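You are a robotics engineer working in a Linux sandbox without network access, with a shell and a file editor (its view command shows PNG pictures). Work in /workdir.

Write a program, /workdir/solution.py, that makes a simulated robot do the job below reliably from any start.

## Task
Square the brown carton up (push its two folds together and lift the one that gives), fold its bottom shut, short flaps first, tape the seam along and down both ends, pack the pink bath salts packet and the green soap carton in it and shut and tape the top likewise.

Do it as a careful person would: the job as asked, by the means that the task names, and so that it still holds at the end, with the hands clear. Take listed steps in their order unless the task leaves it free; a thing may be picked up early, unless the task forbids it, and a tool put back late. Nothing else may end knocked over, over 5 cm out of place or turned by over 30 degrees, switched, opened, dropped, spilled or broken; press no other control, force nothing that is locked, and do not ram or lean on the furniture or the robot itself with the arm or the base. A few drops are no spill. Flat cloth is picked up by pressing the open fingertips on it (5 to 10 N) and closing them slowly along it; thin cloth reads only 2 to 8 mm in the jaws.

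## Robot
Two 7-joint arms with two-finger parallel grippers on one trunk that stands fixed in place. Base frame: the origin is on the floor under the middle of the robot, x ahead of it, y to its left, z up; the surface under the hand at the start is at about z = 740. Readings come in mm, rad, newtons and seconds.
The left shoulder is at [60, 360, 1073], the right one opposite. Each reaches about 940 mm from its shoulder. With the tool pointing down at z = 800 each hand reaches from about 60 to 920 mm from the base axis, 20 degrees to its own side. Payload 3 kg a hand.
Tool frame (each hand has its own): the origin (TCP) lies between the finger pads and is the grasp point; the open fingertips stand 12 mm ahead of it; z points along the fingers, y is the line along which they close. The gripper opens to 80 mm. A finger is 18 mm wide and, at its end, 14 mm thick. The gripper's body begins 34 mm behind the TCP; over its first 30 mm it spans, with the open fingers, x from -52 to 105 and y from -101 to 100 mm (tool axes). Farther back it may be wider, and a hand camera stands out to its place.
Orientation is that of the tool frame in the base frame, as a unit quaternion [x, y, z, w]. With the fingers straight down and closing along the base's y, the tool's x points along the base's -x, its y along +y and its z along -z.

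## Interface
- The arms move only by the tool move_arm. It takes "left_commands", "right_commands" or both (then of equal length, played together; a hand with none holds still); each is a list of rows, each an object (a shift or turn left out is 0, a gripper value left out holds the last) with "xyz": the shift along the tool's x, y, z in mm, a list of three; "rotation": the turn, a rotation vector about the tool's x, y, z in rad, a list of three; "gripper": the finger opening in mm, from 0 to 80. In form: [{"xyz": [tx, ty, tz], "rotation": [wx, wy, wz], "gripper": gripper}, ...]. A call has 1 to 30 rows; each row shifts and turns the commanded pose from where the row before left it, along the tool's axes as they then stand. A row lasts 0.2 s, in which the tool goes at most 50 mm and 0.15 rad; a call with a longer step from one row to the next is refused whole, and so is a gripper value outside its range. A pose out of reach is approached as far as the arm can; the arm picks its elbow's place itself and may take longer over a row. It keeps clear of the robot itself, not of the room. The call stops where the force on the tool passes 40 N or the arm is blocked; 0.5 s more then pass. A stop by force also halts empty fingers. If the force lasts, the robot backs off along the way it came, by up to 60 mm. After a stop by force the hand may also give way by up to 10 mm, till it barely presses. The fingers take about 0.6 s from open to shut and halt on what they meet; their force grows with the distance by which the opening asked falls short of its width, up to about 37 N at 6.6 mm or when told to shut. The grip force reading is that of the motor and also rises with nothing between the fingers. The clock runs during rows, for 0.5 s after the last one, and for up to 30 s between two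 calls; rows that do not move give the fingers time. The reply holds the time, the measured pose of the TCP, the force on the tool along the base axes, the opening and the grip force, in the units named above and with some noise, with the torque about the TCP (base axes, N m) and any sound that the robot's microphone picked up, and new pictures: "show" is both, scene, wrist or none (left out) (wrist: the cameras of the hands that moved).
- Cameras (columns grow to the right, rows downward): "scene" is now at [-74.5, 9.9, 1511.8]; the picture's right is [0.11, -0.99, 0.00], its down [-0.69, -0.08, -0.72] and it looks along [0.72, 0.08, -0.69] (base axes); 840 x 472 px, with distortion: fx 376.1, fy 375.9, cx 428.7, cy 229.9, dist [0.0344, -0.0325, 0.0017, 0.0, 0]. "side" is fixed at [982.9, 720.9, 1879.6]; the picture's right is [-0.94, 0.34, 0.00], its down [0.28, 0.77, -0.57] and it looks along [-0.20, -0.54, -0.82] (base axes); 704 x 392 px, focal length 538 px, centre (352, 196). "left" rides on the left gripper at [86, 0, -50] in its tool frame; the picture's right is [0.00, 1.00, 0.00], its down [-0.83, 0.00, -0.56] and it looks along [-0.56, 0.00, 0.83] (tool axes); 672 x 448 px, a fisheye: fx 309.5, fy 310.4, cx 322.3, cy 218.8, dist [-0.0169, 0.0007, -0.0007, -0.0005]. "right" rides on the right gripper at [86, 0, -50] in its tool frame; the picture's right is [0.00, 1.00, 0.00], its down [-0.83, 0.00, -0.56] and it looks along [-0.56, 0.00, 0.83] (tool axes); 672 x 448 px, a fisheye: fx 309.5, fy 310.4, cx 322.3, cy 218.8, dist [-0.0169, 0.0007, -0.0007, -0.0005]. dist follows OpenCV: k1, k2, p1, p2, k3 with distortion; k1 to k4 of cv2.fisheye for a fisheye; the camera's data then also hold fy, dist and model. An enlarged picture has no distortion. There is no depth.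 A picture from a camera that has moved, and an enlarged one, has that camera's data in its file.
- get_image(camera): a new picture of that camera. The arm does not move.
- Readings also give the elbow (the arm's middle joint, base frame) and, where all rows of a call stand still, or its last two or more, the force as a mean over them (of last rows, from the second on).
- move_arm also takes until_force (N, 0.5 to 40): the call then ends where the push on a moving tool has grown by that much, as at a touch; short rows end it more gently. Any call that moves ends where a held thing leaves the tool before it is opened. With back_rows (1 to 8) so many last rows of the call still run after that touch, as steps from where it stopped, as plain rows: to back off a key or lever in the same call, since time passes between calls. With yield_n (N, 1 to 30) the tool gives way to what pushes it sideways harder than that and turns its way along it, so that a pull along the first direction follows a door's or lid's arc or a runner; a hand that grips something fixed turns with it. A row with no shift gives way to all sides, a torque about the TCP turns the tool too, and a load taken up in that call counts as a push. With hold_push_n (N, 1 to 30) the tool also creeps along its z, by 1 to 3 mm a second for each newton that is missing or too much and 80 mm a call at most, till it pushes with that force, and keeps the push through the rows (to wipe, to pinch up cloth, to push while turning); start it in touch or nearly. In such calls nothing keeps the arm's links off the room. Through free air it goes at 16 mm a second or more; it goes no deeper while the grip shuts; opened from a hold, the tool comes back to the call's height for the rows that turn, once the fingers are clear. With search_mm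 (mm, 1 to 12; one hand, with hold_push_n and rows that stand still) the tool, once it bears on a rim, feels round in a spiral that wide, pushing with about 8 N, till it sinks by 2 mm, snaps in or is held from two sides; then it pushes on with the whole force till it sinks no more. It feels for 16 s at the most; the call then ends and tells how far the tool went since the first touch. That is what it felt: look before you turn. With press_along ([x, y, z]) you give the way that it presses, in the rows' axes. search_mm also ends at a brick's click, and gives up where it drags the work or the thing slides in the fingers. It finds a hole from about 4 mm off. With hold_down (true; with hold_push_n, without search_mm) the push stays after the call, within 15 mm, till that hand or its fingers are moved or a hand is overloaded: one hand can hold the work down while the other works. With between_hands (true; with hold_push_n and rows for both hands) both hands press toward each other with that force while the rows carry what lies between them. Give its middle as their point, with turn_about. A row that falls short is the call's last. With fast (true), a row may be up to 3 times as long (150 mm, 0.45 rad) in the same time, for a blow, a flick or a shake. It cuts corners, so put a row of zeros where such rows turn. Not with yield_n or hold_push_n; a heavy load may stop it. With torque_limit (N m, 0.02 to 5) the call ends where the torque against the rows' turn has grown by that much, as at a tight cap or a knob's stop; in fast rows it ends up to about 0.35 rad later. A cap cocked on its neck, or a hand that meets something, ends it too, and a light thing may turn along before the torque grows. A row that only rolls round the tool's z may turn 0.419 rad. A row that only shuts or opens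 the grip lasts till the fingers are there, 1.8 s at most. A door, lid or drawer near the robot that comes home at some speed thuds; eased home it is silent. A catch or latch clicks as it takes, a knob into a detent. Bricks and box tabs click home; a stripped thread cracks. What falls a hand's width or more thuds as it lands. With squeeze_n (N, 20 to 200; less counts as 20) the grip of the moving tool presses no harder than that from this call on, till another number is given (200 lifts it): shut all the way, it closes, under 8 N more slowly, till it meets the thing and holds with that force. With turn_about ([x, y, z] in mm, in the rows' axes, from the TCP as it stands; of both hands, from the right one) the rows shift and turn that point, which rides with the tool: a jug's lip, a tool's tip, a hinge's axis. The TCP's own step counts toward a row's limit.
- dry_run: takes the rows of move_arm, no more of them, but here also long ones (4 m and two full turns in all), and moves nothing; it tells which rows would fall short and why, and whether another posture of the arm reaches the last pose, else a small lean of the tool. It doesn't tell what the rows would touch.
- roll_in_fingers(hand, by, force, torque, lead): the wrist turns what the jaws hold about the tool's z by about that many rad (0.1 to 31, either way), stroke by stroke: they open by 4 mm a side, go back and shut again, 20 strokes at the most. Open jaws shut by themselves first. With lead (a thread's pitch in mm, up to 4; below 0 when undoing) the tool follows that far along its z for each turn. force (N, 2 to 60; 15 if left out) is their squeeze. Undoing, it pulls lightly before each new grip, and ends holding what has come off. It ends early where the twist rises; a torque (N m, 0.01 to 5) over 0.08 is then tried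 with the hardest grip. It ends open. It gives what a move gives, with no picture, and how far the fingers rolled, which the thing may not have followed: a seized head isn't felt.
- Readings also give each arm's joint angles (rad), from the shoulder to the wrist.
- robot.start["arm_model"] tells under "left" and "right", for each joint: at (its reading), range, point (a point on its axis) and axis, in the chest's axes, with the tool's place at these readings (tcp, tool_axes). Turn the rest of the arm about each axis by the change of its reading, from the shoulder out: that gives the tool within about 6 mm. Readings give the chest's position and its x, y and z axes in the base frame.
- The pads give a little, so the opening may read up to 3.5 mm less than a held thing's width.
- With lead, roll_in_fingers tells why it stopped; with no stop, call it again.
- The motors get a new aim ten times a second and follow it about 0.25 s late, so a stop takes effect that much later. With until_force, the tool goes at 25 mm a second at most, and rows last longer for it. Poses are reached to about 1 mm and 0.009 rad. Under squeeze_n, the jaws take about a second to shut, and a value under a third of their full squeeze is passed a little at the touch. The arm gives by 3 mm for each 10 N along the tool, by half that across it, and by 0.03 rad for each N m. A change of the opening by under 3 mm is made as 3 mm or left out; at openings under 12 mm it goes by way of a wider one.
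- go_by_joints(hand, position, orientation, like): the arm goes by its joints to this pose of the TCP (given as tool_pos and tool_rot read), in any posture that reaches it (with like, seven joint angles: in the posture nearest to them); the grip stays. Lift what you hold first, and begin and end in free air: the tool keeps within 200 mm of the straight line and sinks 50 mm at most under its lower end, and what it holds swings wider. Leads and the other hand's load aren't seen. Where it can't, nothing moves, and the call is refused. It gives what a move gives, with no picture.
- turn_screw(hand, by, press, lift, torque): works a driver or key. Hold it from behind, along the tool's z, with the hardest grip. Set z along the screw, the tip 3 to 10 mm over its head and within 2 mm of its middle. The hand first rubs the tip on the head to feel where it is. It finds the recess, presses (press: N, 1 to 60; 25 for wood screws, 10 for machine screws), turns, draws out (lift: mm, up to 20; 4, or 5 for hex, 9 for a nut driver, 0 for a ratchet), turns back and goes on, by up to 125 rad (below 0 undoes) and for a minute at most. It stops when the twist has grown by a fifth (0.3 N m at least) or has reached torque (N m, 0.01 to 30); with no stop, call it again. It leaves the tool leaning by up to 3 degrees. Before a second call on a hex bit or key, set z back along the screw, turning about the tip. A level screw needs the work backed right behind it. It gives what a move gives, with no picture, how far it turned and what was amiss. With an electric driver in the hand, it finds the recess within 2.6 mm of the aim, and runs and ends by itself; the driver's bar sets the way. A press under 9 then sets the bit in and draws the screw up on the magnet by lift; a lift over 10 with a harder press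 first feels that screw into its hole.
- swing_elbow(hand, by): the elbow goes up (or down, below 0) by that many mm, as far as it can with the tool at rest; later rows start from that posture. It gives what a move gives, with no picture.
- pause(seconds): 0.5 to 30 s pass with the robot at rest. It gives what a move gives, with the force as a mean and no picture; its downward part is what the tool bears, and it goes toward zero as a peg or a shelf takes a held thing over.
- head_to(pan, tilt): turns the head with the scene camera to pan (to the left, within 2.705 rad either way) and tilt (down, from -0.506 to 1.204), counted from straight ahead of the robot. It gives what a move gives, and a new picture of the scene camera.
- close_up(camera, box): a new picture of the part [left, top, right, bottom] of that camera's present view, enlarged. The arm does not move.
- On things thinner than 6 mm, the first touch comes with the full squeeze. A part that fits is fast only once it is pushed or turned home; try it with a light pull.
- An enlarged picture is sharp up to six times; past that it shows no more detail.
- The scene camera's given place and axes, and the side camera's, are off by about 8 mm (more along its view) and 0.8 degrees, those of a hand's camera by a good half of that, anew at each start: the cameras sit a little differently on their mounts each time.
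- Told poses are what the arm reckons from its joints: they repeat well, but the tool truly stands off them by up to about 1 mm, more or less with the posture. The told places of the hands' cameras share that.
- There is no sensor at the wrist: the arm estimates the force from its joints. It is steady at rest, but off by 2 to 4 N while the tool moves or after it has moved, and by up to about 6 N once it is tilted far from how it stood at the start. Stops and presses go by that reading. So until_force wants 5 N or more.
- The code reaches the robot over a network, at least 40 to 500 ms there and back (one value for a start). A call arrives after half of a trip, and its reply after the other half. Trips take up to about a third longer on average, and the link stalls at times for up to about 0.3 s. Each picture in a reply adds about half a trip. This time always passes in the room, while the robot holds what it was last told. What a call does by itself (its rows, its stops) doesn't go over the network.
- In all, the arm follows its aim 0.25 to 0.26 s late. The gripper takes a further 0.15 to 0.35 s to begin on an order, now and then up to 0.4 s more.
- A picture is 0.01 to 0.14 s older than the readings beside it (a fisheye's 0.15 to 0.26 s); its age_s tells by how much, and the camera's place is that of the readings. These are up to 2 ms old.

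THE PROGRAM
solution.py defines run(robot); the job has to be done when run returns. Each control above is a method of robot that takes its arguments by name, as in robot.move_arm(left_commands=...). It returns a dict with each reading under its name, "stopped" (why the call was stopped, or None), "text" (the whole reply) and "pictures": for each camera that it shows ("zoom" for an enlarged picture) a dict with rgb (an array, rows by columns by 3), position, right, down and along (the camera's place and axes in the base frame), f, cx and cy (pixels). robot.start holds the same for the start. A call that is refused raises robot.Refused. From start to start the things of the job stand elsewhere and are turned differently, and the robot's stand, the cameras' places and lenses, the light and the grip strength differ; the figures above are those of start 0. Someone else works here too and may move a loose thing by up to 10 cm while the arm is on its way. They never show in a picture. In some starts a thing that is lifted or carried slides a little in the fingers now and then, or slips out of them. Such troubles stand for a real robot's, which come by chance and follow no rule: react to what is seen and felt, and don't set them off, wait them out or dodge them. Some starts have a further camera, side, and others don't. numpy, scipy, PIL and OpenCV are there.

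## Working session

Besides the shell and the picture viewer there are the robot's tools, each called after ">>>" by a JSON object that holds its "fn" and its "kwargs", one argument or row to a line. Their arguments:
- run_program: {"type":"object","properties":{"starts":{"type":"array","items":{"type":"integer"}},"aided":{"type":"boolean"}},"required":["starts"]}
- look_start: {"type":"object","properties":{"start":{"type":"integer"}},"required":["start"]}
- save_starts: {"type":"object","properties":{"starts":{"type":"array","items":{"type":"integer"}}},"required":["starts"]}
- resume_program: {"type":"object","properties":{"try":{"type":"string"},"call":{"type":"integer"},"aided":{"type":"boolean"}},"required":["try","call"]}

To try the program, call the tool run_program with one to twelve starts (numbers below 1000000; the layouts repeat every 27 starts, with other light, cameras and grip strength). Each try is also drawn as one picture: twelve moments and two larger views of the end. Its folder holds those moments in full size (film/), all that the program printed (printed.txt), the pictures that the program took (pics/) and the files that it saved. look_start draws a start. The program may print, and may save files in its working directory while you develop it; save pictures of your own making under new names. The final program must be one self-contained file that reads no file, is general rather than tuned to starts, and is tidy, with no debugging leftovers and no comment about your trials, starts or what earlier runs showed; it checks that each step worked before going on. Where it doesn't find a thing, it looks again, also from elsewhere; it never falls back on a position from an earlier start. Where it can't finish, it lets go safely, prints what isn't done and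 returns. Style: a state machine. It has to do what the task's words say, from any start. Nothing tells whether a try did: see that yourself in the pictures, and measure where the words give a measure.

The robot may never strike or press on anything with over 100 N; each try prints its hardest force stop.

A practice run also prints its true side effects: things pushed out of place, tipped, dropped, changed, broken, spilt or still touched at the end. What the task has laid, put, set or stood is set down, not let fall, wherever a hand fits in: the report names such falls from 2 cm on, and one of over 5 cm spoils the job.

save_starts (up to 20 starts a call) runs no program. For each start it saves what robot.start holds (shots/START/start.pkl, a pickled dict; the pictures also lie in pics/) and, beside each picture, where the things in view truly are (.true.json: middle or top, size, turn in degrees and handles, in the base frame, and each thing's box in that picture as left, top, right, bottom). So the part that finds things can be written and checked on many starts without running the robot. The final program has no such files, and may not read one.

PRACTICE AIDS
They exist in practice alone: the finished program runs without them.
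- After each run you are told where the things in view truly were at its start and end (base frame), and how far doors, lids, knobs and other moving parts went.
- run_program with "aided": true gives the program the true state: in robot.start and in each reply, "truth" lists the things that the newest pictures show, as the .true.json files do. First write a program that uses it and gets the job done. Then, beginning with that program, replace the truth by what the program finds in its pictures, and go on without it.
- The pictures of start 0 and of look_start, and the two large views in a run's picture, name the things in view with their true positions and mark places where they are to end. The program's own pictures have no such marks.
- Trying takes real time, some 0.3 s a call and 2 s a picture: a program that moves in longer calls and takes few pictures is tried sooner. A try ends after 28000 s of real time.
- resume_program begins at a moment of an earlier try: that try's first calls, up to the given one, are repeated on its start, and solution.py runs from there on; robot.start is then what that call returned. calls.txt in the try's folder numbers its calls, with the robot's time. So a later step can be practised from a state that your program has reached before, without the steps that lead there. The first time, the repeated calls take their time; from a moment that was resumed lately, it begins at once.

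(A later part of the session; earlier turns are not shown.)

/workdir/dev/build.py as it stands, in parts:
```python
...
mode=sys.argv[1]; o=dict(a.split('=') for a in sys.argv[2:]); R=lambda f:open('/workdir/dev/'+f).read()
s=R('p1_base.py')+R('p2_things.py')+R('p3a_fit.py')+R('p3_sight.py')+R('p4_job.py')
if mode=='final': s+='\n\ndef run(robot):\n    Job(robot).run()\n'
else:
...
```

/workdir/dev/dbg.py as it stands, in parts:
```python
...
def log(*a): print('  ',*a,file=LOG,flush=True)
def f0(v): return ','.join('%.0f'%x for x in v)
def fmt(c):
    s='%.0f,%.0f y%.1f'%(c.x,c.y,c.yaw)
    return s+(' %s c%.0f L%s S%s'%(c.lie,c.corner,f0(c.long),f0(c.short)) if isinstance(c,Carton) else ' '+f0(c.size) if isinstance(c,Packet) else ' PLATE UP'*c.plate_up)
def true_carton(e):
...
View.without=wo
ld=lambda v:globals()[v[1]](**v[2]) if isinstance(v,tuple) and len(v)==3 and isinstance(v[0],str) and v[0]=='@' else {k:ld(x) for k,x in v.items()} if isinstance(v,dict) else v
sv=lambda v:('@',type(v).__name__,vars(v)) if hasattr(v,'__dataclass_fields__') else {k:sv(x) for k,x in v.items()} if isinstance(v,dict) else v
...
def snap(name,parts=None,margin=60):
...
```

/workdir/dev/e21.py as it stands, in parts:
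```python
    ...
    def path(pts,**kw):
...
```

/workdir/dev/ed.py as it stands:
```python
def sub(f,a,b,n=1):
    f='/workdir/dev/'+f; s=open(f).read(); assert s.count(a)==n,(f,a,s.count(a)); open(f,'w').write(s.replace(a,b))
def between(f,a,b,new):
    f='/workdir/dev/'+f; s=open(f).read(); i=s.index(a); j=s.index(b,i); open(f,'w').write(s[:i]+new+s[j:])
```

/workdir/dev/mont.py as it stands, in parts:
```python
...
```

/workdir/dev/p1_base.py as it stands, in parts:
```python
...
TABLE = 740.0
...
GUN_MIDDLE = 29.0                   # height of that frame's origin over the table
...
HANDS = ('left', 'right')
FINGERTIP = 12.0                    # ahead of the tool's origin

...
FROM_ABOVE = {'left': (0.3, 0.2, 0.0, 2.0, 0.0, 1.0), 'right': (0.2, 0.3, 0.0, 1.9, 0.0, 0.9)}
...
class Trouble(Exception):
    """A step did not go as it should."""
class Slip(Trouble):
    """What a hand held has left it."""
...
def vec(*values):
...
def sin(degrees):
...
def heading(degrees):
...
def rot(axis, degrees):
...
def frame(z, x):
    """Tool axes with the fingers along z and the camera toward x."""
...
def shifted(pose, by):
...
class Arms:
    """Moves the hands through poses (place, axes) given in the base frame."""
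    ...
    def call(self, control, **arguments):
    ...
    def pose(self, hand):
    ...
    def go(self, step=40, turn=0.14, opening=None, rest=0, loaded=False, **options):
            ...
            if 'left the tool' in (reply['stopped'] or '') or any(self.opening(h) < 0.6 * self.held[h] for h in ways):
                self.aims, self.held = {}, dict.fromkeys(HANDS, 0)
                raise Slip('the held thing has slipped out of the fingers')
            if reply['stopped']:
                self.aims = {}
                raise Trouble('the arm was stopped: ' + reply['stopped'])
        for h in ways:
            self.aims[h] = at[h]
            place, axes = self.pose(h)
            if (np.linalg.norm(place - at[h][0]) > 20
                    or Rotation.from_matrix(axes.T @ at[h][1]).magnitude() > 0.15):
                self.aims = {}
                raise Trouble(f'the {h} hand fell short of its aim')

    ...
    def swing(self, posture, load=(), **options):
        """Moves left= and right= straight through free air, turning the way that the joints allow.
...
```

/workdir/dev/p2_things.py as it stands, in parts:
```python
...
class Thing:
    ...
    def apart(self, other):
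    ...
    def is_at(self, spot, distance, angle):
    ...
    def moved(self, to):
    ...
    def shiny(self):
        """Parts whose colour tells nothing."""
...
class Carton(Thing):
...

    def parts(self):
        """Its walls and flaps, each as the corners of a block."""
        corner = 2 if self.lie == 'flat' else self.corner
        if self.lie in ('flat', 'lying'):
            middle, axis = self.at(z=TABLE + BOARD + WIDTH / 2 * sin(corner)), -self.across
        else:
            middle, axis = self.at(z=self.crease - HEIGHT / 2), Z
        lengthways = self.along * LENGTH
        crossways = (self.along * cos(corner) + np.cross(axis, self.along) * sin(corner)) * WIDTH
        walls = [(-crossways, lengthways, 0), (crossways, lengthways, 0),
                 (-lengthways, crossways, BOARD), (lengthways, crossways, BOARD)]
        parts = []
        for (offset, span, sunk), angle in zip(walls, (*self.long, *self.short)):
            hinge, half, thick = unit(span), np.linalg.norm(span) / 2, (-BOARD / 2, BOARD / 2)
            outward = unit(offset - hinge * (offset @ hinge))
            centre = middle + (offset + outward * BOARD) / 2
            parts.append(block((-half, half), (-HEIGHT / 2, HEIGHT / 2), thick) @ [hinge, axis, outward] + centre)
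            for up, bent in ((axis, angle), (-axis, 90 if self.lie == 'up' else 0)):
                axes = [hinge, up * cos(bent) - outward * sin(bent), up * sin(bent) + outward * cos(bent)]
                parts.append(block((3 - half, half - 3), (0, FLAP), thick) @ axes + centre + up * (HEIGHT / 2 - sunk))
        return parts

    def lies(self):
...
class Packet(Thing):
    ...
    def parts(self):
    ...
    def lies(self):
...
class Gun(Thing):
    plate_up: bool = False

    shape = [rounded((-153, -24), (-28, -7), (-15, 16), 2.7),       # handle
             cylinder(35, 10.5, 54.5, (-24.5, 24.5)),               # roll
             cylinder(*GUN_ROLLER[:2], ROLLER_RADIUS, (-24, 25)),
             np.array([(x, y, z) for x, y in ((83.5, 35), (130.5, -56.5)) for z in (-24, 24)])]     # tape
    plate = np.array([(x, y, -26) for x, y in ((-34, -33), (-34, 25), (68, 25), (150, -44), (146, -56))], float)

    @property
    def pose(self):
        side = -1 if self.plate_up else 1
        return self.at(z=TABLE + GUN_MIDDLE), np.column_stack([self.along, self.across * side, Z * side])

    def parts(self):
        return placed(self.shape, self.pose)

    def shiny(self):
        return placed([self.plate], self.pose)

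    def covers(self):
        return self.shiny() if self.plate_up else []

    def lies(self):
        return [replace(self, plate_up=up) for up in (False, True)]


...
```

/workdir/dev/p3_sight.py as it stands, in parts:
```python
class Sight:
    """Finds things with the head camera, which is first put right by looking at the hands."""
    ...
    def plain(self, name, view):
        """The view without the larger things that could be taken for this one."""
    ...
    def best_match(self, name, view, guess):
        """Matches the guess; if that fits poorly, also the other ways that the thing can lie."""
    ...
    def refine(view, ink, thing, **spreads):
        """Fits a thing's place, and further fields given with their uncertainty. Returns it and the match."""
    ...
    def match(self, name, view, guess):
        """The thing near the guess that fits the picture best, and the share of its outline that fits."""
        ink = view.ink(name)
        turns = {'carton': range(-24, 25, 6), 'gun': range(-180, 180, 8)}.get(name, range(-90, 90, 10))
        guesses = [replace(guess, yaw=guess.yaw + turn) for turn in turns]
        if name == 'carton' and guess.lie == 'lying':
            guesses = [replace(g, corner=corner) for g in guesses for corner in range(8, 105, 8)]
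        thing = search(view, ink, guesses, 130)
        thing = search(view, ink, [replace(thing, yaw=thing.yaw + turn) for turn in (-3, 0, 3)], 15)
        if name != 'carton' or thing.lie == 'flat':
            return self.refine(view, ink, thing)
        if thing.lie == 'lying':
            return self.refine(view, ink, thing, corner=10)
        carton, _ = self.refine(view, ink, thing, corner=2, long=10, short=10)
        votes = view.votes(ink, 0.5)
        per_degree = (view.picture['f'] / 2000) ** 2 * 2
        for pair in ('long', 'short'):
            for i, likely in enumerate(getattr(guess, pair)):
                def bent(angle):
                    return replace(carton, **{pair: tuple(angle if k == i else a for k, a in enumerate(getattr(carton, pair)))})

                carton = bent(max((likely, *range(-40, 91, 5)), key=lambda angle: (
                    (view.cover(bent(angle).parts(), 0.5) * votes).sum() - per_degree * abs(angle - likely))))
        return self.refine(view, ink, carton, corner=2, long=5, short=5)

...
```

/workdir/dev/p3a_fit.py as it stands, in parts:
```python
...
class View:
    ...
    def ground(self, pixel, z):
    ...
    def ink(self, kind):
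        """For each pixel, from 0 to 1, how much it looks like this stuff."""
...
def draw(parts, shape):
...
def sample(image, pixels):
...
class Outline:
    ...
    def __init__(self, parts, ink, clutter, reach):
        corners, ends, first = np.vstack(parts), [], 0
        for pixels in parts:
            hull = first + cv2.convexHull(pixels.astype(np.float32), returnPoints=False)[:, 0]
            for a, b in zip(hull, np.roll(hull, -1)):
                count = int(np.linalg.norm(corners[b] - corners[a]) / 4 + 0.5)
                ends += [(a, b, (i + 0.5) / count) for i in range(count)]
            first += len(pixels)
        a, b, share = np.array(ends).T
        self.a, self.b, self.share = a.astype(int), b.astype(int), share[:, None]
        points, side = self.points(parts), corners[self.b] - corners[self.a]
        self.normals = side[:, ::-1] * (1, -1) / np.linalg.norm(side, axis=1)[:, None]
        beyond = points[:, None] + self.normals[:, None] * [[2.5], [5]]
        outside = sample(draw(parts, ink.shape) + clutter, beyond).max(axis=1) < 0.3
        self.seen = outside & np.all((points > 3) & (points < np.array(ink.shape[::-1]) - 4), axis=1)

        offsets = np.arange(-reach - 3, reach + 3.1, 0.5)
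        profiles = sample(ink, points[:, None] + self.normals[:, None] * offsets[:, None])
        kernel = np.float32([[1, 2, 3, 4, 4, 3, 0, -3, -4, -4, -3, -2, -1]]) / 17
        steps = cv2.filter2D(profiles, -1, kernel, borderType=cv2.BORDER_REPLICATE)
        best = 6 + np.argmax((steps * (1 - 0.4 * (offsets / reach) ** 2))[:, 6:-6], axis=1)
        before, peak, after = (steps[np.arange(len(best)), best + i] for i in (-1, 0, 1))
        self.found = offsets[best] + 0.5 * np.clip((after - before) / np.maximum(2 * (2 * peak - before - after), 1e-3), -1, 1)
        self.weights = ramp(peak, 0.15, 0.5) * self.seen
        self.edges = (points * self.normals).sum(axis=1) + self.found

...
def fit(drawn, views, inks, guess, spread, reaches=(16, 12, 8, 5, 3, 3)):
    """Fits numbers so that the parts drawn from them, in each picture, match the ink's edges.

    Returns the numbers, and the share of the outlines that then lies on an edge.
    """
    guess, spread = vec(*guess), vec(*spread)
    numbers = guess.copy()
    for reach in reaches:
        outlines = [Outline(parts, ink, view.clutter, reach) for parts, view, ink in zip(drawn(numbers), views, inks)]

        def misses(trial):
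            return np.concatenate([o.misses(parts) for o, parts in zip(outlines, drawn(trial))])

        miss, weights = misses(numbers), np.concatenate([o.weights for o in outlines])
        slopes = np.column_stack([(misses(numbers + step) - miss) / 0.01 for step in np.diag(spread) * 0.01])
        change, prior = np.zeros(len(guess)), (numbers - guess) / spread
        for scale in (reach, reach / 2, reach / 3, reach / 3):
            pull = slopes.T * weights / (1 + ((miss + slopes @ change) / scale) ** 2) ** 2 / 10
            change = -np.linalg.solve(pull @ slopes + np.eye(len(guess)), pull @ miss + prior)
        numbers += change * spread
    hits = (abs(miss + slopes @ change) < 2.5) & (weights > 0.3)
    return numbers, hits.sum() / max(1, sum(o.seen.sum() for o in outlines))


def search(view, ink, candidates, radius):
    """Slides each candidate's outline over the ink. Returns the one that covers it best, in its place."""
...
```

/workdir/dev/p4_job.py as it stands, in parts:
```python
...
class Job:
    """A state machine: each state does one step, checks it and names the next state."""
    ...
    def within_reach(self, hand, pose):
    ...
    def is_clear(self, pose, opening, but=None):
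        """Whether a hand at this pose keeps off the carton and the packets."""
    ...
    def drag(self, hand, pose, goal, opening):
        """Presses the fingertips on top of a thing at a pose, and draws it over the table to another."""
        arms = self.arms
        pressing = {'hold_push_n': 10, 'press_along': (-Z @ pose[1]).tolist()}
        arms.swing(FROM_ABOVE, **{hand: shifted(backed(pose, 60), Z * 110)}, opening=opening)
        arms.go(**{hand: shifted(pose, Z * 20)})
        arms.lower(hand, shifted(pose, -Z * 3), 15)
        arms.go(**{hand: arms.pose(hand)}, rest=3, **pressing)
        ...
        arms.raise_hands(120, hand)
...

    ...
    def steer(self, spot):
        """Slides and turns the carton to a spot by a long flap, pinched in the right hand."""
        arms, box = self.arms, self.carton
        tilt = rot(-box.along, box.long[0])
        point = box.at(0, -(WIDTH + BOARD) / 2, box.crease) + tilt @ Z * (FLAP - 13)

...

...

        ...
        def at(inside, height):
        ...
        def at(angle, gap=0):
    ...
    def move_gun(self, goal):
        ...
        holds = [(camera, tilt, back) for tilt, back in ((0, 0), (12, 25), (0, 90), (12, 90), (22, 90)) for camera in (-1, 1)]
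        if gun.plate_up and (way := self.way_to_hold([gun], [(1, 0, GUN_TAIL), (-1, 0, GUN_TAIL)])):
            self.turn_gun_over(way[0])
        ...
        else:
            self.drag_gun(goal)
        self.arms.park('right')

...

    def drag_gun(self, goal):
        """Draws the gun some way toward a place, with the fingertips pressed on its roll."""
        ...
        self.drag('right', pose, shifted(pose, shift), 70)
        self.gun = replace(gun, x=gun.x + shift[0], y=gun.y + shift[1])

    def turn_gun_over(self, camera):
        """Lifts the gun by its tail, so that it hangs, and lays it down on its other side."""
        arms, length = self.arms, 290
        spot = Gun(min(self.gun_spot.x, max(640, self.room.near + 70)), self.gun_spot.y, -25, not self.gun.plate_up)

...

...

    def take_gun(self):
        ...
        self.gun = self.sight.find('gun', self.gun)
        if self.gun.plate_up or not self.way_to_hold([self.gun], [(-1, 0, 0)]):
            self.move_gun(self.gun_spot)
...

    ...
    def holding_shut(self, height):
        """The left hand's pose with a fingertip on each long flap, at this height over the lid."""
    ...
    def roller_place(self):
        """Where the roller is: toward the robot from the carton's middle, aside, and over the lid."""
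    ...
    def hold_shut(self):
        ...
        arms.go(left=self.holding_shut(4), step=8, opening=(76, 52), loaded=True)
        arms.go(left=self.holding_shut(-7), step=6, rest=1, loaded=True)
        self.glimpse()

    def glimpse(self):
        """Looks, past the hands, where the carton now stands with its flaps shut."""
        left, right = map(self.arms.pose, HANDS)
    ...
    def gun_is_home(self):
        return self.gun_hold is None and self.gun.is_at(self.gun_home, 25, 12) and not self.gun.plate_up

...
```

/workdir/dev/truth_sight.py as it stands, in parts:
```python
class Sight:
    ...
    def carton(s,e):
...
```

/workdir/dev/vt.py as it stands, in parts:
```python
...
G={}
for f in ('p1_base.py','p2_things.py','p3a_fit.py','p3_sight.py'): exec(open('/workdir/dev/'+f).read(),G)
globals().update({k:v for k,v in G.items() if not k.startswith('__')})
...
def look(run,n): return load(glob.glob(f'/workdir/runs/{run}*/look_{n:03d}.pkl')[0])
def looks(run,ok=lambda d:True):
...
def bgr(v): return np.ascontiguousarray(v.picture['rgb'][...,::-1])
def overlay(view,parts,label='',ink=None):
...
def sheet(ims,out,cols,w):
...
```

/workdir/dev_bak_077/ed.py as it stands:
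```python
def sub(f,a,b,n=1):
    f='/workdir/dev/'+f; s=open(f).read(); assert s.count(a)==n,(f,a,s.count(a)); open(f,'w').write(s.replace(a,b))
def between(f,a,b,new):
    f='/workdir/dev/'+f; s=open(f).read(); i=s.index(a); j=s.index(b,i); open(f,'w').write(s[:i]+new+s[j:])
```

```bash
cd /workdir/dev; cat > /tmp/e.py <<'E'
import sys; sys.path.insert(0,'/workdir/dev')
from ed import *
f='p4_job.py'
sub(f,'''step=6, rest=1, loaded=True)
        self.glimpse()
''','''step=6, rest=1, loaded=True)
        self.glimpse()
        if self.carton.is_at(box, 8, 3):        # the full view was the better one
            self.carton = self.carton.moved(box)
''')
sub(f,'''        arms = self.arms
        arms.swing(FROM_ABOVE, left=self.holding_shut(130), opening=80)''','''        arms, box = self.arms, self.carton
        arms.swing(FROM_ABOVE, left=self.holding_shut(130), opening=80)''')
E
python3 /tmp/e.py; cat > x12.py <<'E'

_go=Arms.go; PLAN=list(DROPS); CNT=[0,'']
def go2(self,*a,**k):
    if PLAN and STATE[0]==PLAN[0][0] and 'right' in k and self.held['right']:
        if CNT[1]!=(STATE[0],VIS[0]): CNT[:]=[0,(STATE[0],VIS[0])]
        CNT[0]+=1
        if CNT[0]==PLAN[0][1]:
            _,_,share=PLAN.pop(0); way=k['right'] if isinstance(k['right'],list) else [k['right']]
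            if share: _go(self,**dict(k,right=way[:share]))
            log('DROP at',JOB[0].roller_place())
            self.call('move_arm',right_commands=[{'gripper':45}]); self.call('move_arm',right_commands=[{'gripper':0}])
            snap('drop%d'%N[0],margin=220); self.aims,self.held={},dict.fromkeys(HANDS,0)
            raise Slip('dropped by hook')
    return _go(self,*a,**k)
Arms.go=go2; VIS=[0]
_tg=Job.take_gun
def tg(self): VIS[0]+=1; return _tg(self)
Job.take_gun=tg
E
(echo "
DROPS=[('tape_far_end',2,1),('cut_tape',4,2)]"; cat x12.py) > x13.py; grep -E "^take_gun" ../runs/083_start78/log.txt; ./build.py dev r=083_start78:$(grep -m1 -E "^take_gun" ../runs/083_start78/log.txt | sed 's/.*#//; s/ .*//') x=x13.py stop=turn_over
```

```text
take_gun #123 t228
take_gun #290 t591
```

>>> {"fn": "resume_program", "kwargs": {
  "try": "083_start78",
  "call": 123,
  "aided": true
}}

```text
start 78: the program ran to its end; ended at 873 s after 531 calls; force stops 0; side effects: none; picture: runs/084_start78/film.png
truly, at the start (base frame, mm): brown carton middle [652.0, -198.0, 742.0], turned -76.0 degrees; pink bath salts packet middle [656.0, 150.0, 761.0], turned -25.0 degrees; brown carton inside top [609.0, -208.0, 818.0], turned -76.0 degrees; green soap carton middle [696.0, -9.0, 756.0], turned -17.0 degrees; brown carton front bottom flap middle [566.0, -219.0, 742.0], turned to 0.0 degrees (shut 90.0, open 0.0); brown carton left bottom flap middle [563.0, -188.0, 748.0], turned to 0.0 degrees (shut 90.0, open 0.0); brown carton back bottom flap middle [601.0, -364.0, 751.0], turned to 0.0 degrees (shut 90.0, open 0.0); brown carton left wall middle [645.0, -168.0, 748.0], turned to 2.0 degrees (shut 90.0, open 0.0); brown carton back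 wall middle [688.0, -343.0, 751.0], turned to 178.0 degrees (shut 90.0, open 0.0); brown carton left top flap middle [728.0, -148.0, 748.0], turned to 0.0 degrees (shut 90.0, open 0.0); brown carton front top flap middle [739.0, -177.0, 742.0], turned to 0.0 degrees (shut 90.0, open 0.0); brown carton back top flap middle [774.0, -323.0, 751.0], turned to 0.0 degrees (shut 90.0, open 0.0); red tape gun middle [736.0, -569.0, 769.0], turned 25.0 degrees
truly, at the end (base frame, mm): brown carton middle [623.0, -177.0, 866.0], turned -19.0 degrees; pink bath salts packet middle [687.0, 209.0, 761.0], turned -1.0 degrees; brown carton inside top [648.0, -104.0, 911.0], turned -19.0 degrees; green soap carton middle [542.0, 209.0, 756.0], turned 0.0 degrees
truly, parts that move: brown carton front bottom flap turns from 90 (shut) to 0 (open) degrees: 0 at the start, -2.8 to 90.1 on the way, 52.4 at the end; brown carton left bottom flap turns from 90 (shut) to 0 (open) degrees: 0 at the start, 0 to 160.1 on the way, 91.5 at the end; brown carton back bottom flap turns from 90 (shut) to 0 (open) degrees: 0 at the start, 0 to 90.3 on the way, 52.5 at the end; brown carton left wall turns from 90 (shut) to 0 (open) degrees: 2 at the start, 2 to 135 on the way, 87.4 at the end; brown carton back wall turns from 90 (shut) to 0 (open) degrees: 178 at the start, 45 to 178 on the way, 92.6 at the end; brown carton left top flap turns from 90 (shut) to 0 (open) degrees: 0 at the start, 0 to 0 on the way, 0 at the end; brown carton front top flap turns from 90 (shut) to 0 (open) degrees: 0 at the start, 0 to 2.7 on the way, 1.2 at the end; brown carton back top flap turns from 90 (shut) to 0 (open) degrees: 0 at the start, -0.8 to 0.7 on the way, 0.7 at the end
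tape_far_end: dropped by hook
check_tape: the gun was not found
check_tape: the gun was not found
check_tape: the gun was not found
check_tape: the gun was not found
check_tape: the gun was not found
check_tape: the gun was not found
check_tape: the gun was not found
check_tape: the gun was not found
check_tape: the gun was not found
check_tape: the gun was not found
check_tape: the gun was not found
check_tape: the gun was not found
check_tape: the gun was not found
check_tape: the gun was not found
check_tape: the gun was not found
check_tape: the gun was not found
check_tape: the gun was not found
check_tape: the gun was not found
check_tape: the gun was not found
check_tape: the gun was not found
letting go: the gun was not found
Not done: shutting and taping the bottom, packing the pink packet, packing the green packet, shutting and taping the top.
```

```bash
cd /workdir/dev; cut -c1-130 ../runs/084_start78/log.txt | grep -v "^   #[0-9]* [LR][0-9]" | head -60; python3 mont.py /tmp/a.png 2 600 ../runs/084_start78/snap_*.png
```

```text
take_gun #125 t234
   #127 find gun 737,-569 y24.6 q0.91  
tape_far_end #132 t246
   #135 in_hand gun [ 3.3 -0.  -0.5] -1.3 q0.60
   #137 find carton 659,-110 y-18.7 down c87 L45,43 S85,85 q0.82  | d 1.6,-0.9,0.3 c87 L44,43 S92,92
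   #144 glimpse carton 659,-109 y-18.6 down c87 L90,90 S90,90 q0.88  | d 1.5,0.4,0.4 c87 L90,90 S92,-99
   DROP at [-143.5 -125.2  -62.1]
TROUBLE dropped by hook #148 ['tape_far_end:1466', 'go2:1864']
recover #148 t272
   #156 find carton 652,-106 y-18.5 down c87 L53,55 S90,90 q0.88  | d 4.2,-1.4,0.5 c90 L-99,-99 S-99,-99
check_tape #156 t289
   #158 find carton 652,-106 y-18.5 down c87 L53,55 S90,90 q0.87  | d 4.3,-1.5,0.5 c90 L-99,-99 S-99,-99
   find FAILED ('gun',) q0.35
TROUBLE the gun was not found #177 ['check_tape:1526', 'w:1808', 'find:787']
recover #177 t315
   #180 find carton 652,-106 y-18.5 down c87 L53,55 S90,90 q0.86  | d 4.3,-1.4,0.5 c90 L-99,-99 S-99,-99
check_tape #180 t317
   #182 find carton 652,-106 y-18.5 down c87 L53,55 S90,90 q0.87  | d 4.3,-1.4,0.5 c90 L-99,-99 S-99,-99
   find FAILED ('gun',) q0.49
TROUBLE the gun was not found #201 ['check_tape:1526', 'w:1808', 'find:787']
recover #201 t344
   #204 find carton 652,-106 y-18.5 down c87 L53,55 S90,90 q0.87  | d 4.2,-1.5,0.5 c90 L-99,-99 S-99,-99
check_tape #204 t347
   #206 find carton 652,-106 y-18.5 down c87 L53,55 S90,90 q0.88  | d 4.2,-1.5,0.5 c90 L-99,-99 S-99,-99
   find FAILED ('gun',) q0.46
TROUBLE the gun was not found #225 ['check_tape:1526', 'w:1808', 'find:787']
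recover #225 t372
   #228 find carton 652,-106 y-18.5 down c87 L53,55 S90,90 q0.86  | d 4.2,-1.4,0.5 c90 L-99,-99 S-99,-99
check_tape #228 t374
   #230 find carton 652,-106 y-18.5 down c87 L53,55 S90,90 q0.86  | d 4.2,-1.4,0.5 c90 L-99,-99 S-99,-99
   find FAILED ('gun',) q0.41
TROUBLE the gun was not found #249 ['check_tape:1526', 'w:1808', 'find:787']
recover #249 t400
   #252 find carton 652,-106 y-18.5 down c87 L53,55 S90,90 q0.86  | d 4.2,-1.4,0.5 c90 L-99,-99 S-99,-99
check_tape #252 t403
   #254 find carton 652,-106 y-18.5 down c87 L53,55 S90,90 q0.86  | d 4.2,-1.5,0.5 c90 L-99,-99 S-99,-99
   find FAILED ('gun',) q0.41
TROUBLE the gun was not found #273 ['check_tape:1526', 'w:1808', 'find:787']
recover #273 t430
   #276 find carton 652,-106 y-18.5 down c87 L53,55 S90,90 q0.86  | d 4.4,-1.4,0.5 c90 L-99,-99 S-99,-99
check_tape #276 t432
   #278 find carton 652,-106 y-18.5 down c87 L53,55 S90,90 q0.86  | d 4.2,-1.4,0.5 c90 L-99,-99 S-99,-99
   find FAILED ('gun',) q0.44
TROUBLE the gun was not found #297 ['check_tape:1526', 'w:1808', 'find:787']
recover #297 t457
   #300 find carton 652,-106 y-18.5 down c87 L53,55 S90,90 q0.86  | d 4.2,-1.4,0.5 c90 L-99,-99 S-99,-99
check_tape #300 t459
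   #302 find carton 652,-106 y-18.5 down c87 L53,55 S90,90 q0.87  | d 4.3,-1.4,0.5 c90 L-99,-99 S-99,-99
   find FAILED ('gun',) q0.38
TROUBLE the gun was not found #321 ['check_tape:1526', 'w:1808', 'find:787']
recover #321 t484
   #324 find carton 652,-106 y-18.5 down c87 L53,55 S90,90 q0.87  | d 4.3,-1.5,0.5 c90 L-99,-99 S-99,-99
check_tape #324 t486
   #326 find carton 652,-106 y-18.5 down c87 L53,55 S90,90 q0.86  | d 4.3,-1.5,0.5 c90 L-99,-99 S-99,-99
   find FAILED ('gun',) q0.42
TROUBLE the gun was not found #345 ['check_tape:1526', 'w:1808', 'find:787']
recover #345 t512
   #348 find carton 652,-106 y-18.5 down c87 L53,55 S90,90 q0.86  | d 4.3,-1.4,0.5 c90 L-99,-99 S-99,-99
check_tape #348 t514
   #350 find carton 652,-106 y-18.5 down c87 L53,55 S90,90 q0.88  | d 4.3,-1.4,0.5 c90 L-99,-99 S-99,-99
```

View /tmp/a.png

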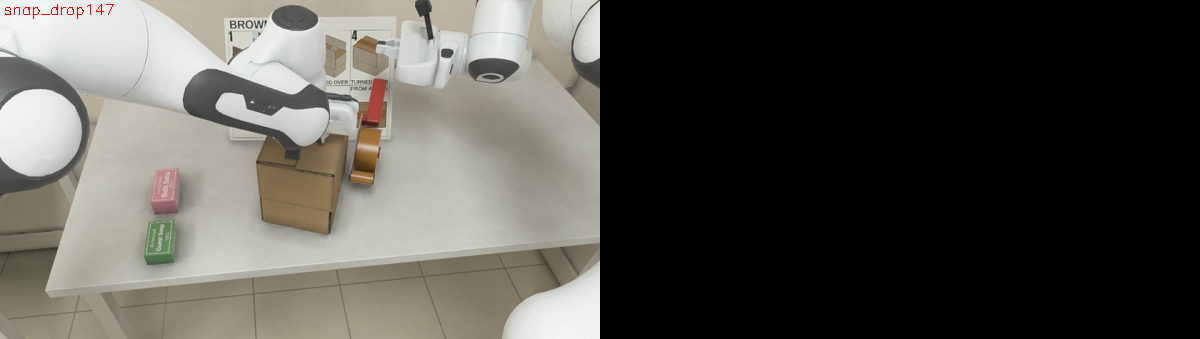

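```bash
cd /workdir/dev; cat > /tmp/v1.py <<'E'
import sys; sys.path.insert(0,'/workdir/dev')
from vt import *
d=look('084_start78',177); print([(v.width,round(v.picture['f'])) for v in d['views']])
sheet([bgr(d['views'][i]) for i in (1,2,-2,-1)],'/tmp/a.png',2,600)
E
python3 /tmp/v1.py
```

```text
[(840, 1677), (840, 587), (840, 1592), (840, 536), (840, 1276), (840, 440), (840, 1156), (672, 335), (672, 335)]
```

View /tmp/a.png

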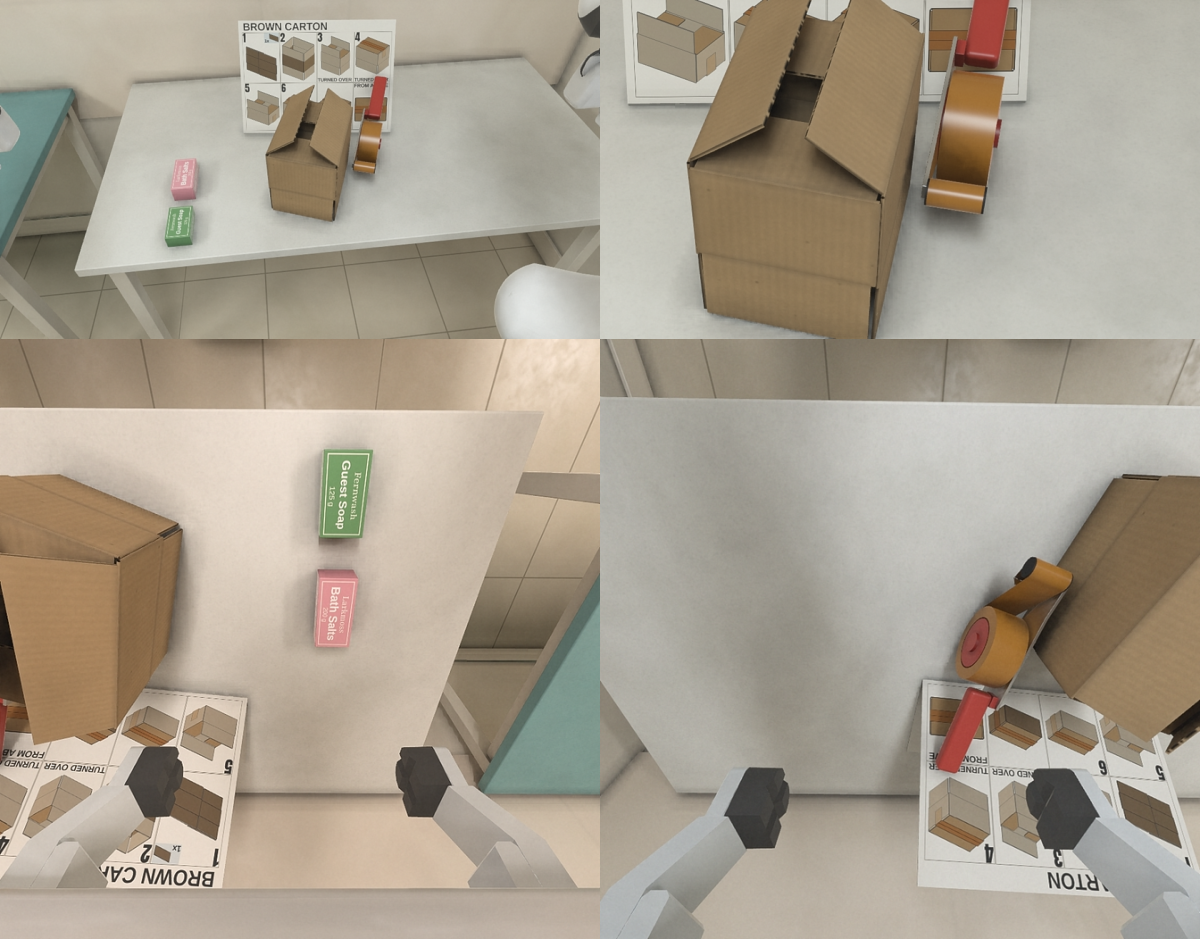

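```bash
cd /workdir/runs; grep -H -E "^   #[0-9]+ R.*the hel" 05[3-9]_*/log.txt 06*/log.txt 07[0-7]*/log.txt 083*/log.txt | sed 's/\/log.txt: *//; s/_start/s/; s/ stopped in row/ r/; s/(right.*//; s/ F[-0-9,]*//' | awk '{printf "%s | ",$0} NR%3==0{print ""}'; echo;  grep -H -E "^   #[0-9]+ L.*the hel" 05[3-9]_*/log.txt 06*/log.txt 07[0-7]*/log.txt 083*/log.txt | sed 's/\/log.txt: *//; s/_start/s/; s/ stopped in row/ r/; s/(left.*//; s/ F[-0-9,]*//' | awk '{printf "%s | ",$0} NR%3==0{print ""}'
```

```text
053s0#448 R799,-552,822 o0 r 25  | 053s13#372 R764,-625,836 o0 r 21  | 059s1#335 R596,-360,937 o0 r 9  | 
059s16#336 R737,-484,860 o0 r 5  | 059s16#387 R645,-365,952 o0 r 8  | 059s16#467 R684,-417,917 o0 r 10  | 
067s26#132 R667,-564,842 o0 r 4  | 067s31#292 R761,-458,816 o0 r 7  | 067s33#304 R614,-465,878 o0 r 9  | 
067s33#321 R626,-393,916 o0 r 9  | 067s37#145 R655,-299,978 o0 r 18  | 067s42#143 R676,-517,816 o0 r 7  | 
067s49#350 R757,-645,821 o0 r 23  | 071s60#225 R607,-559,818 o0 r 25  | 071s60#250 R612,-600,815 o0 r 7  | 
071s67#169 R764,-654,815 o0 r 7  | 071s67#186 R733,-610,844 o0 r 5  | 071s67#231 R681,-441,939 o0 r 8  | 
071s67#339 R763,-653,819 o0 r 24  | 077s67#137 R696,-481,916 o0 r 16  | 077s75#316 R731,-412,862 o0 r 8  | 
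083s77#354 R688,-420,824 o0 r 26  | 083s81#321 R801,-552,820 o0 r 7  | 083s83#319 R698,-555,851 o0 r 6  | 
083s87#293 R615,-554,818 o0 r 7  | 
053s0#333 L789,262,922 o26 r 4  | 053s13#31 L745,142,801 o23 r 1  | 053s18#32 L525,80,832 o38 r 4  | 
053s2#218 L742,200,798 o46 r 2  | 057s1#31 L501,169,832 o48 r 6  | 057s3#223 L739,344,972 o27 r 1  | 
059s1#47 L628,170,840 o42 r 6  | 067s16#293 L547,239,797 o0 r 1  | 067s37#46 L604,244,839 o43 r 9  | 
067s42#32 L492,175,830 o46 r 5  | 067s42#274 L491,274,962 o27 r 1  | 071s60#33 L494,235,793 o19 r 3  | 
071s60#49 L743,188,842 o3 r 4  | 071s60#387 L499,237,939 o21 r 5  | 077s67#252 L704,84,972 o0 r 6  | 
077s67#271 L718,112,939 o0 r 5  | 077s70#47 L797,137,802 o33 r 1  | 077s71#224 L690,206,971 o40 r 5  | 
083s81#47 L843,247,797 o35 r 2  | 083s83#41 L662,36,788 o42 r 2  | 
```

```bash
cd /workdir/dev; cat > x14.py <<'E'

PLAN=[1.0,0.9,0.8,0.7,0.6,0.95,0.85,0.75,0.5,1.0]; _c2=Arms.call; _sw=Arms.swing; ARM=[False]
def sw(self,posture,load=(),**k):
    ARM[0]=bool(PLAN) and STATE[0]=='tape_far_end' and len(load)>0
    try: return _sw(self,posture,load,**k)
    finally: ARM[0]=False
def c2(self,control,**a):
    if ARM[0] and control=='move_arm':
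        ARM[0]=False; rows=a['right_commands']; f=PLAN.pop(0); k=int((len(rows)-2)*f)
        rows=[dict(r) for r in rows[:k]]; rows[-3]['gripper']=50
        _c2(self,control,right_commands=rows); log('DROP',f,len(rows),f0(self.pose('right')[0]))
        _c2(self,'move_arm',right_commands=[{'gripper':0}]); self.aims,self.held={},dict.fromkeys(HANDS,0); raise Slip('dropped by hook')
    return _c2(self,control,**a)
Arms.swing=sw; Arms.call=c2
_ct=Job.check_tape; NF=[0]
def ct(self):
    try: return _ct(self)
    except Trouble:
        snap('lost%d'%N[0],margin=300); NF[0]+=1
        if NF[0]>=2: return None
        raise
Job.check_tape=ct
_run=Job.run
def rn(self,state):
    for _ in range(150):
        try: state=getattr(self,state)()
        except Trouble as t:
            if state!='recover': self.failed=state
            state='recover'
        if not state: return
Job.run=rn
E
./build.py dev r=083_start78:123 x=x14.py stop=tape_seam
```

```text
(no output)
```

>>> {"fn": "resume_program", "kwargs": {
  "try": "083_start78",
  "call": 123,
  "aided": true
}}

```text
start 78: the program ran to its end; ended at 429 s after 130 calls; force stops 0; side effects: none; picture: runs/085_start78/film.png
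truly, at the start (base frame, mm): brown carton middle [652.0, -198.0, 742.0], turned -76.0 degrees; pink bath salts packet middle [656.0, 150.0, 761.0], turned -25.0 degrees; brown carton inside top [609.0, -208.0, 818.0], turned -76.0 degrees; green soap carton middle [696.0, -9.0, 756.0], turned -17.0 degrees; brown carton front bottom flap middle [566.0, -219.0, 742.0], turned to 0.0 degrees (shut 90.0, open 0.0); brown carton left bottom flap middle [563.0, -188.0, 748.0], turned to 0.0 degrees (shut 90.0, open 0.0); brown carton back bottom flap middle [601.0, -364.0, 751.0], turned to 0.0 degrees (shut 90.0, open 0.0); brown carton left wall middle [645.0, -168.0, 748.0], turned to 2.0 degrees (shut 90.0, open 0.0); brown carton back wall middle [688.0, -343.0, 751.0], turned to 178.0 degrees (shut 90.0, open 0.0); brown carton left top flap middle [728.0, -148.0, 748.0], turned to 0.0 degrees (shut 90.0, open 0.0); brown carton front top flap middle [739.0, -177.0, 742.0], turned to 0.0 degrees (shut 90.0, open 0.0); brown carton back top flap middle [774.0, -323.0, 751.0], turned to 0.0 degrees (shut 90.0, open 0.0); red tape gun middle [736.0, -569.0, 769.0], turned 25.0 degrees
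truly, at the end (base frame, mm): brown carton middle [628.0, -181.0, 866.0], turned -19.0 degrees; pink bath salts packet middle [687.0, 209.0, 761.0], turned -1.0 degrees; brown carton inside top [653.0, -108.0, 911.0], turned -19.0 degrees; green soap carton middle [542.0, 209.0, 756.0], turned 0.0 degrees
truly, parts that move: brown carton front bottom flap turns from 90 (shut) to 0 (open) degrees: 0 at the start, 0 to 82.2 on the way, 44.8 at the end; brown carton left bottom flap turns from 90 (shut) to 0 (open) degrees: 0 at the start, 0 to 91.7 on the way, 91.7 at the end; brown carton back bottom flap turns from 90 (shut) to 0 (open) degrees: 0 at the start, 0 to 88.2 on the way, 46.9 at the end; brown carton left wall turns from 90 (shut) to 0 (open) degrees: 2 at the start, 2 to 87.4 on the way, 87.4 at the end; brown carton back wall turns from 90 (shut) to 0 (open) degrees: 178 at the start, 92.6 to 178 on the way, 92.6 at the end; brown carton left top flap turns from 90 (shut) to 0 (open) degrees: 0 at the start, 0 to 0 on the way, 0 at the end; brown carton front top flap turns from 90 (shut) to 0 (open) degrees: 0 at the start, -6.1 to 3.3 on the way, -0.5 at the end; brown carton back top flap turns from 90 (shut) to 0 (open) degrees: 0 at the start, -1 to 8.2 on the way, 2.1 at the end
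```

```bash
cd /workdir/dev; grep -E "DROP|find gun|FAILED|TROUBLE" ../runs/085_start78/log.txt | grep -v "by hook" | cut -c1-110 | awk '{k=$4 $5} k!=p||/DROP|TROUBLE/{print} {p=k}' | head -50; ls ../runs/085_start78/snap* 2>/dev/null
```

```text
   #127 find gun 737,-569 y24.6 q0.90  
   DROP 1.0 14 665,-466,902
   #143 find gun 704,-466 y-19.7 q0.87  
   DROP 0.9 22 619,-335,980
   #164 find gun 858,-154 y134.7 q0.67 views3 
   find FAILED ('gun',) q0.48
TROUBLE the gun was not found #203 ['take_gun:1397', 'w:1808', 'find:787']
   find FAILED ('gun',) q0.50
TROUBLE the gun was not found #228 ['ct:1866', 'check_tape:1526', 'w:1808']
   find FAILED ('gun',) q0.46
../runs/085_start78/snap_lost227.png
../runs/085_start78/snap_lost252.png
```

```bash
cd /workdir/dev; cat > /tmp/v1.py <<'E'
import sys; sys.path.insert(0,'/workdir/dev')
from vt import *
a=look('085_start78',164); d=look('085_start78',203); print([(v.width,round(v.picture['f'])) for v in d['views']])
sheet([bgr(a['views'][1]),overlay(a['views'][-1],a['res'].parts(),'164'),bgr(d['views'][1]),bgr(d['views'][-1])],'/tmp/a.png',2,600)
E
python3 /tmp/v1.py; sed -n '/#164/,/#203/p' ../runs/085_start78/log.txt | cut -c1-130 | head
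```

```text
[(840, 1663), (840, 587), (840, 1664), (840, 536), (840, 1276), (840, 442), (840, 1172), (672, 335), (672, 335)]
   #164 find gun 858,-154 y134.7 q0.67 views3 
fold_long #164 t294
   #166 find carton 672,-89 y-12.0 down c87 L45,42 S85,85 q0.92  | d 5.1,-2.0,-0.0 c90 L-99,-99 S-99,-99
   #175 find carton 656,-111 y-18.9 down c87 L44,41 S85,85 q0.83  | d 4.4,-2.5,0.1 c90 L-99,-99 S-99,-99
   #184 find carton 657,-110 y-18.4 down c87 L46,46 S85,84 q0.91  | d 4.2,-1.9,0.6 c90 L-99,-99 S-99,-99
take_gun #184 t345
   find FAILED ('gun',) q0.48
TROUBLE the gun was not found #203 ['take_gun:1397', 'w:1808', 'find:787']
```

View /tmp/a.png

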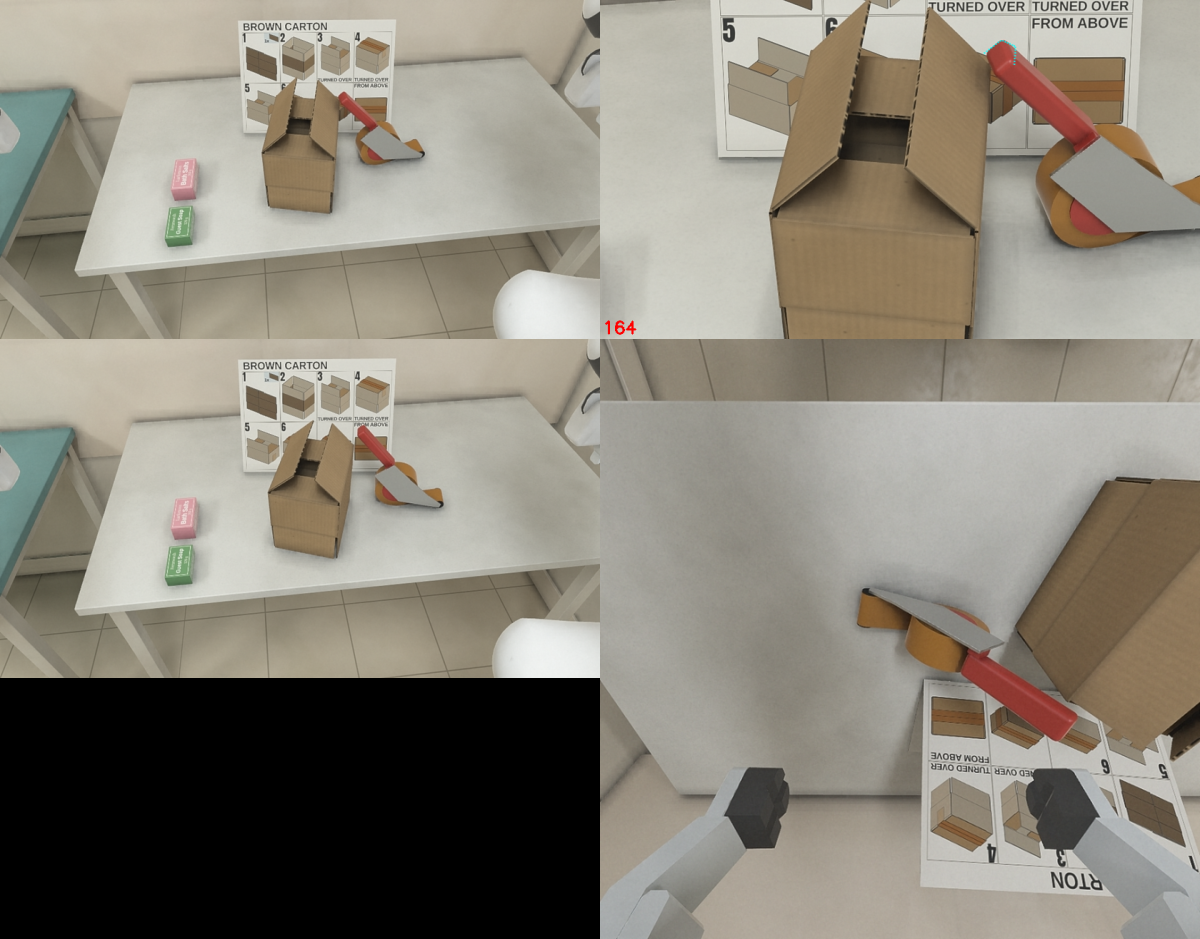

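```bash
cd /workdir/dev; cat > /tmp/e.py <<'E'
import sys; sys.path.insert(0,'/workdir/dev')
from ed import *
f='p2_things.py'
sub(f,'''    plate_up: bool = False
''','''    """lie: 'plate down', as it should, 'plate up', or 'on edge' with its nose raised by pitch."""
    lie: str = 'plate down'
    pitch: float = 0.0
''')
between(f,"        side = -1 if self.plate_up else 1","    def parts(self):",'''        if self.lie == 'on edge':
            axes = np.column_stack([self.along, Z, -self.across]) @ rot(Z, self.pitch)
            return self.at(z=TABLE - (np.vstack(self.shape) @ axes[2]).min()), axes
        side = -1 if self.lie == 'plate up' else 1
        return self.at(z=TABLE + GUN_MIDDLE), np.column_stack([self.along, self.across * side, Z * side])

''')
sub(f,"        return self.shiny() if self.plate_up else []","        place, axes = self.pose\n        return self.shiny() if axes[:, 2] @ (HEAD - place) < 0 else []")
sub(f,"        return [replace(self, plate_up=up) for up in (False, True)]","""        return [Gun(self.x, self.y, self.yaw, *lie) for lie in (('plate down', 0), ('plate up', 0),
                                                                ('on edge', 7), ('on edge', 158), ('on edge', 230))]""")
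sub('p1_base.py',"FINGERTIP = 12.0 ","HEAD = np.array([-70.0, 0.0, 1500.0])   # about where its camera is\nFINGERTIP = 12.0 ")
f='p3a_fit.py'
sub(f,'''        outside = sample(draw(parts, ink.shape) + clutter, beyond).max(axis=1) < 0.3
        self.seen = outside & np.all(''','''        self.outer, plain = (sample(mask, beyond).max(axis=1) < 0.3 for mask in (draw(parts, ink.shape), clutter))
        self.seen = self.outer & plain & np.all(''')
sub(f,"    return numbers, hits.sum() / max(1, sum(o.seen.sum() for o in outlines))","    return numbers, hits.sum() / max(1, sum(max(o.seen.sum(), 0.35 * o.outer.sum()) for o in outlines))")
sub(f,"and the share of the outlines that then lies on an edge.","and the share of the outlines that then lies on an edge; a sliver of them does not count as all.")
f='p3_sight.py'
sub(f,'''        if name != 'carton' or thing.lie == 'flat':''','''        if name == 'gun' and thing.lie == 'on edge':
            return self.refine(view, ink, thing, pitch=10)
        if name != 'carton' or thing.lie == 'flat':''')
f='p4_job.py'
sub(f,'''        if gun.plate_up and (way''','''        if gun.lie == 'on edge':        # drawn sideways, it tips over
            self.drag_gun(gun.across * np.copysign(70, gun.across @ (goal.at() - gun.at())), 0)
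        elif gun.lie == 'plate up' and (way''')
sub(f,"            self.drag_gun(goal)","            self.drag_gun((goal.at() - gun.at()) * min(1, 120 / max(1, gun.apart(goal))), 70)")
between(f,"    def drag_gun(self, goal):","        self.gun = replace(gun, x=gun.x + shift[0]",'''    def drag_gun(self, shift, opening):
        """Draws the gun along with the fingertips pressed on its roll."""
        gun = self.gun
        roll = gun.parts()[1]
        top = vec(*roll.mean(axis=0)[:2], roll[:, 2].max() + FINGERTIP)
        cameras = sorted(range(-180, 180, 20), key=lambda camera: abs(sin(camera)))
        poses = [(top, frame(-Z, heading(gun.yaw + camera))) for camera in cameras]
        pose = next((pose for pose in poses if self.is_clear(pose, opening) and self.within_reach('right', pose)
                     and self.within_reach('right', shifted(pose, shift))), None)
        if not pose:
            raise Trouble('there is no way to take the gun')
        self.drag('right', pose, shifted(pose, shift), opening)
''')
sub(f,"self.gun_spot.y, -25, not self.gun.plate_up)","self.gun_spot.y, -25)")
sub(f,"and lays it down on its other side.","and lays it down on its plate.")
sub(f,"if self.gun.plate_up or not self.way_to_hold","if self.gun.lie != 'plate down' or not self.way_to_hold")
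sub(f,"and not self.gun.plate_up","and self.gun.lie == 'plate down'")
sub('dbg.py',"' PLATE UP'*c.plate_up","(' %s %.0f'%(c.lie,c.pitch))*(c.lie!='plate down')")
for f in('dbg.py','vt.py'):
    s=open(f).read(); g='globals()' if f=='dbg.py' else 'G'
    s=s.replace(f"ld=lambda v:{g}[v[1]](**v[2])",f"old=lambda d:{{('lie' if k=='plate_up' else k):(('plate up' if x else 'plate down') if k=='plate_up' else x) for k,x in d.items()}}\nld=lambda v:{g}[v[1]](**old(v[2]))"); open(f,'w').write(s)
E
python3 /tmp/e.py; grep -n plate_up p*.py; cat > /tmp/v7.py <<'E'
import sys,re,time; sys.path.insert(0,'/workdir/dev')
from vt import *
S=Sight.__new__(Sight); S.seen={}
ims=[]
for run,n in (('084_start78',177),('085_start78',203),('085_start78',164)):
    d=look(run,n); g=d['args'][1]
    c=[x for x in looks(run,lambda e:e['n']<n and e['args'][:1]==['carton'])][-1]['res']; S.seen={'carton':c}
    for i in (1,-1):
        v=d['views'][i]; x,y,_=v.ground(vec(v.width,v.height)/2,TABLE); t=time.time()
        guess=search(S.plain('gun',v),v.ink('gun'),[replace(l,x=x,y=y,yaw=t) for l in g.lies() for t in range(-180,180,10)],900)
        f,q=S.best_match('gun',v,guess); print(run,n,i,guess.lie,guess.pitch,round(guess.x),round(guess.y),'->',f.lie,round(f.pitch),round(f.x),round(f.y),round(f.yaw),round(q,2),round(time.time()-t,1))
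        ims.append(overlay(v,f.parts(),'%.2f'%q))
sheet(ims[:4],'/tmp/a.png',2,600)
E
python3 /tmp/v7.py
```

```text
084_start78 177 1 on edge 7 872 -313 -> on edge 5 819 -299 157 0.88 1.0
084_start78 177 -1 on edge 230 730 -270 -> on edge 226 730 -278 -44 0.42 1.4
085_start78 203 1 on edge 230 721 -319 -> on edge 228 716 -315 79 0.98 0.5
085_start78 203 -1 on edge 230 709 -302 -> on edge 227 715 -311 77 0.96 0.7
085_start78 164 1 on edge 230 726 -277 -> on edge 228 722 -271 96 0.96 0.5
085_start78 164 -1 on edge 230 724 -274 -> on edge 228 723 -271 95 0.78 1.2
```

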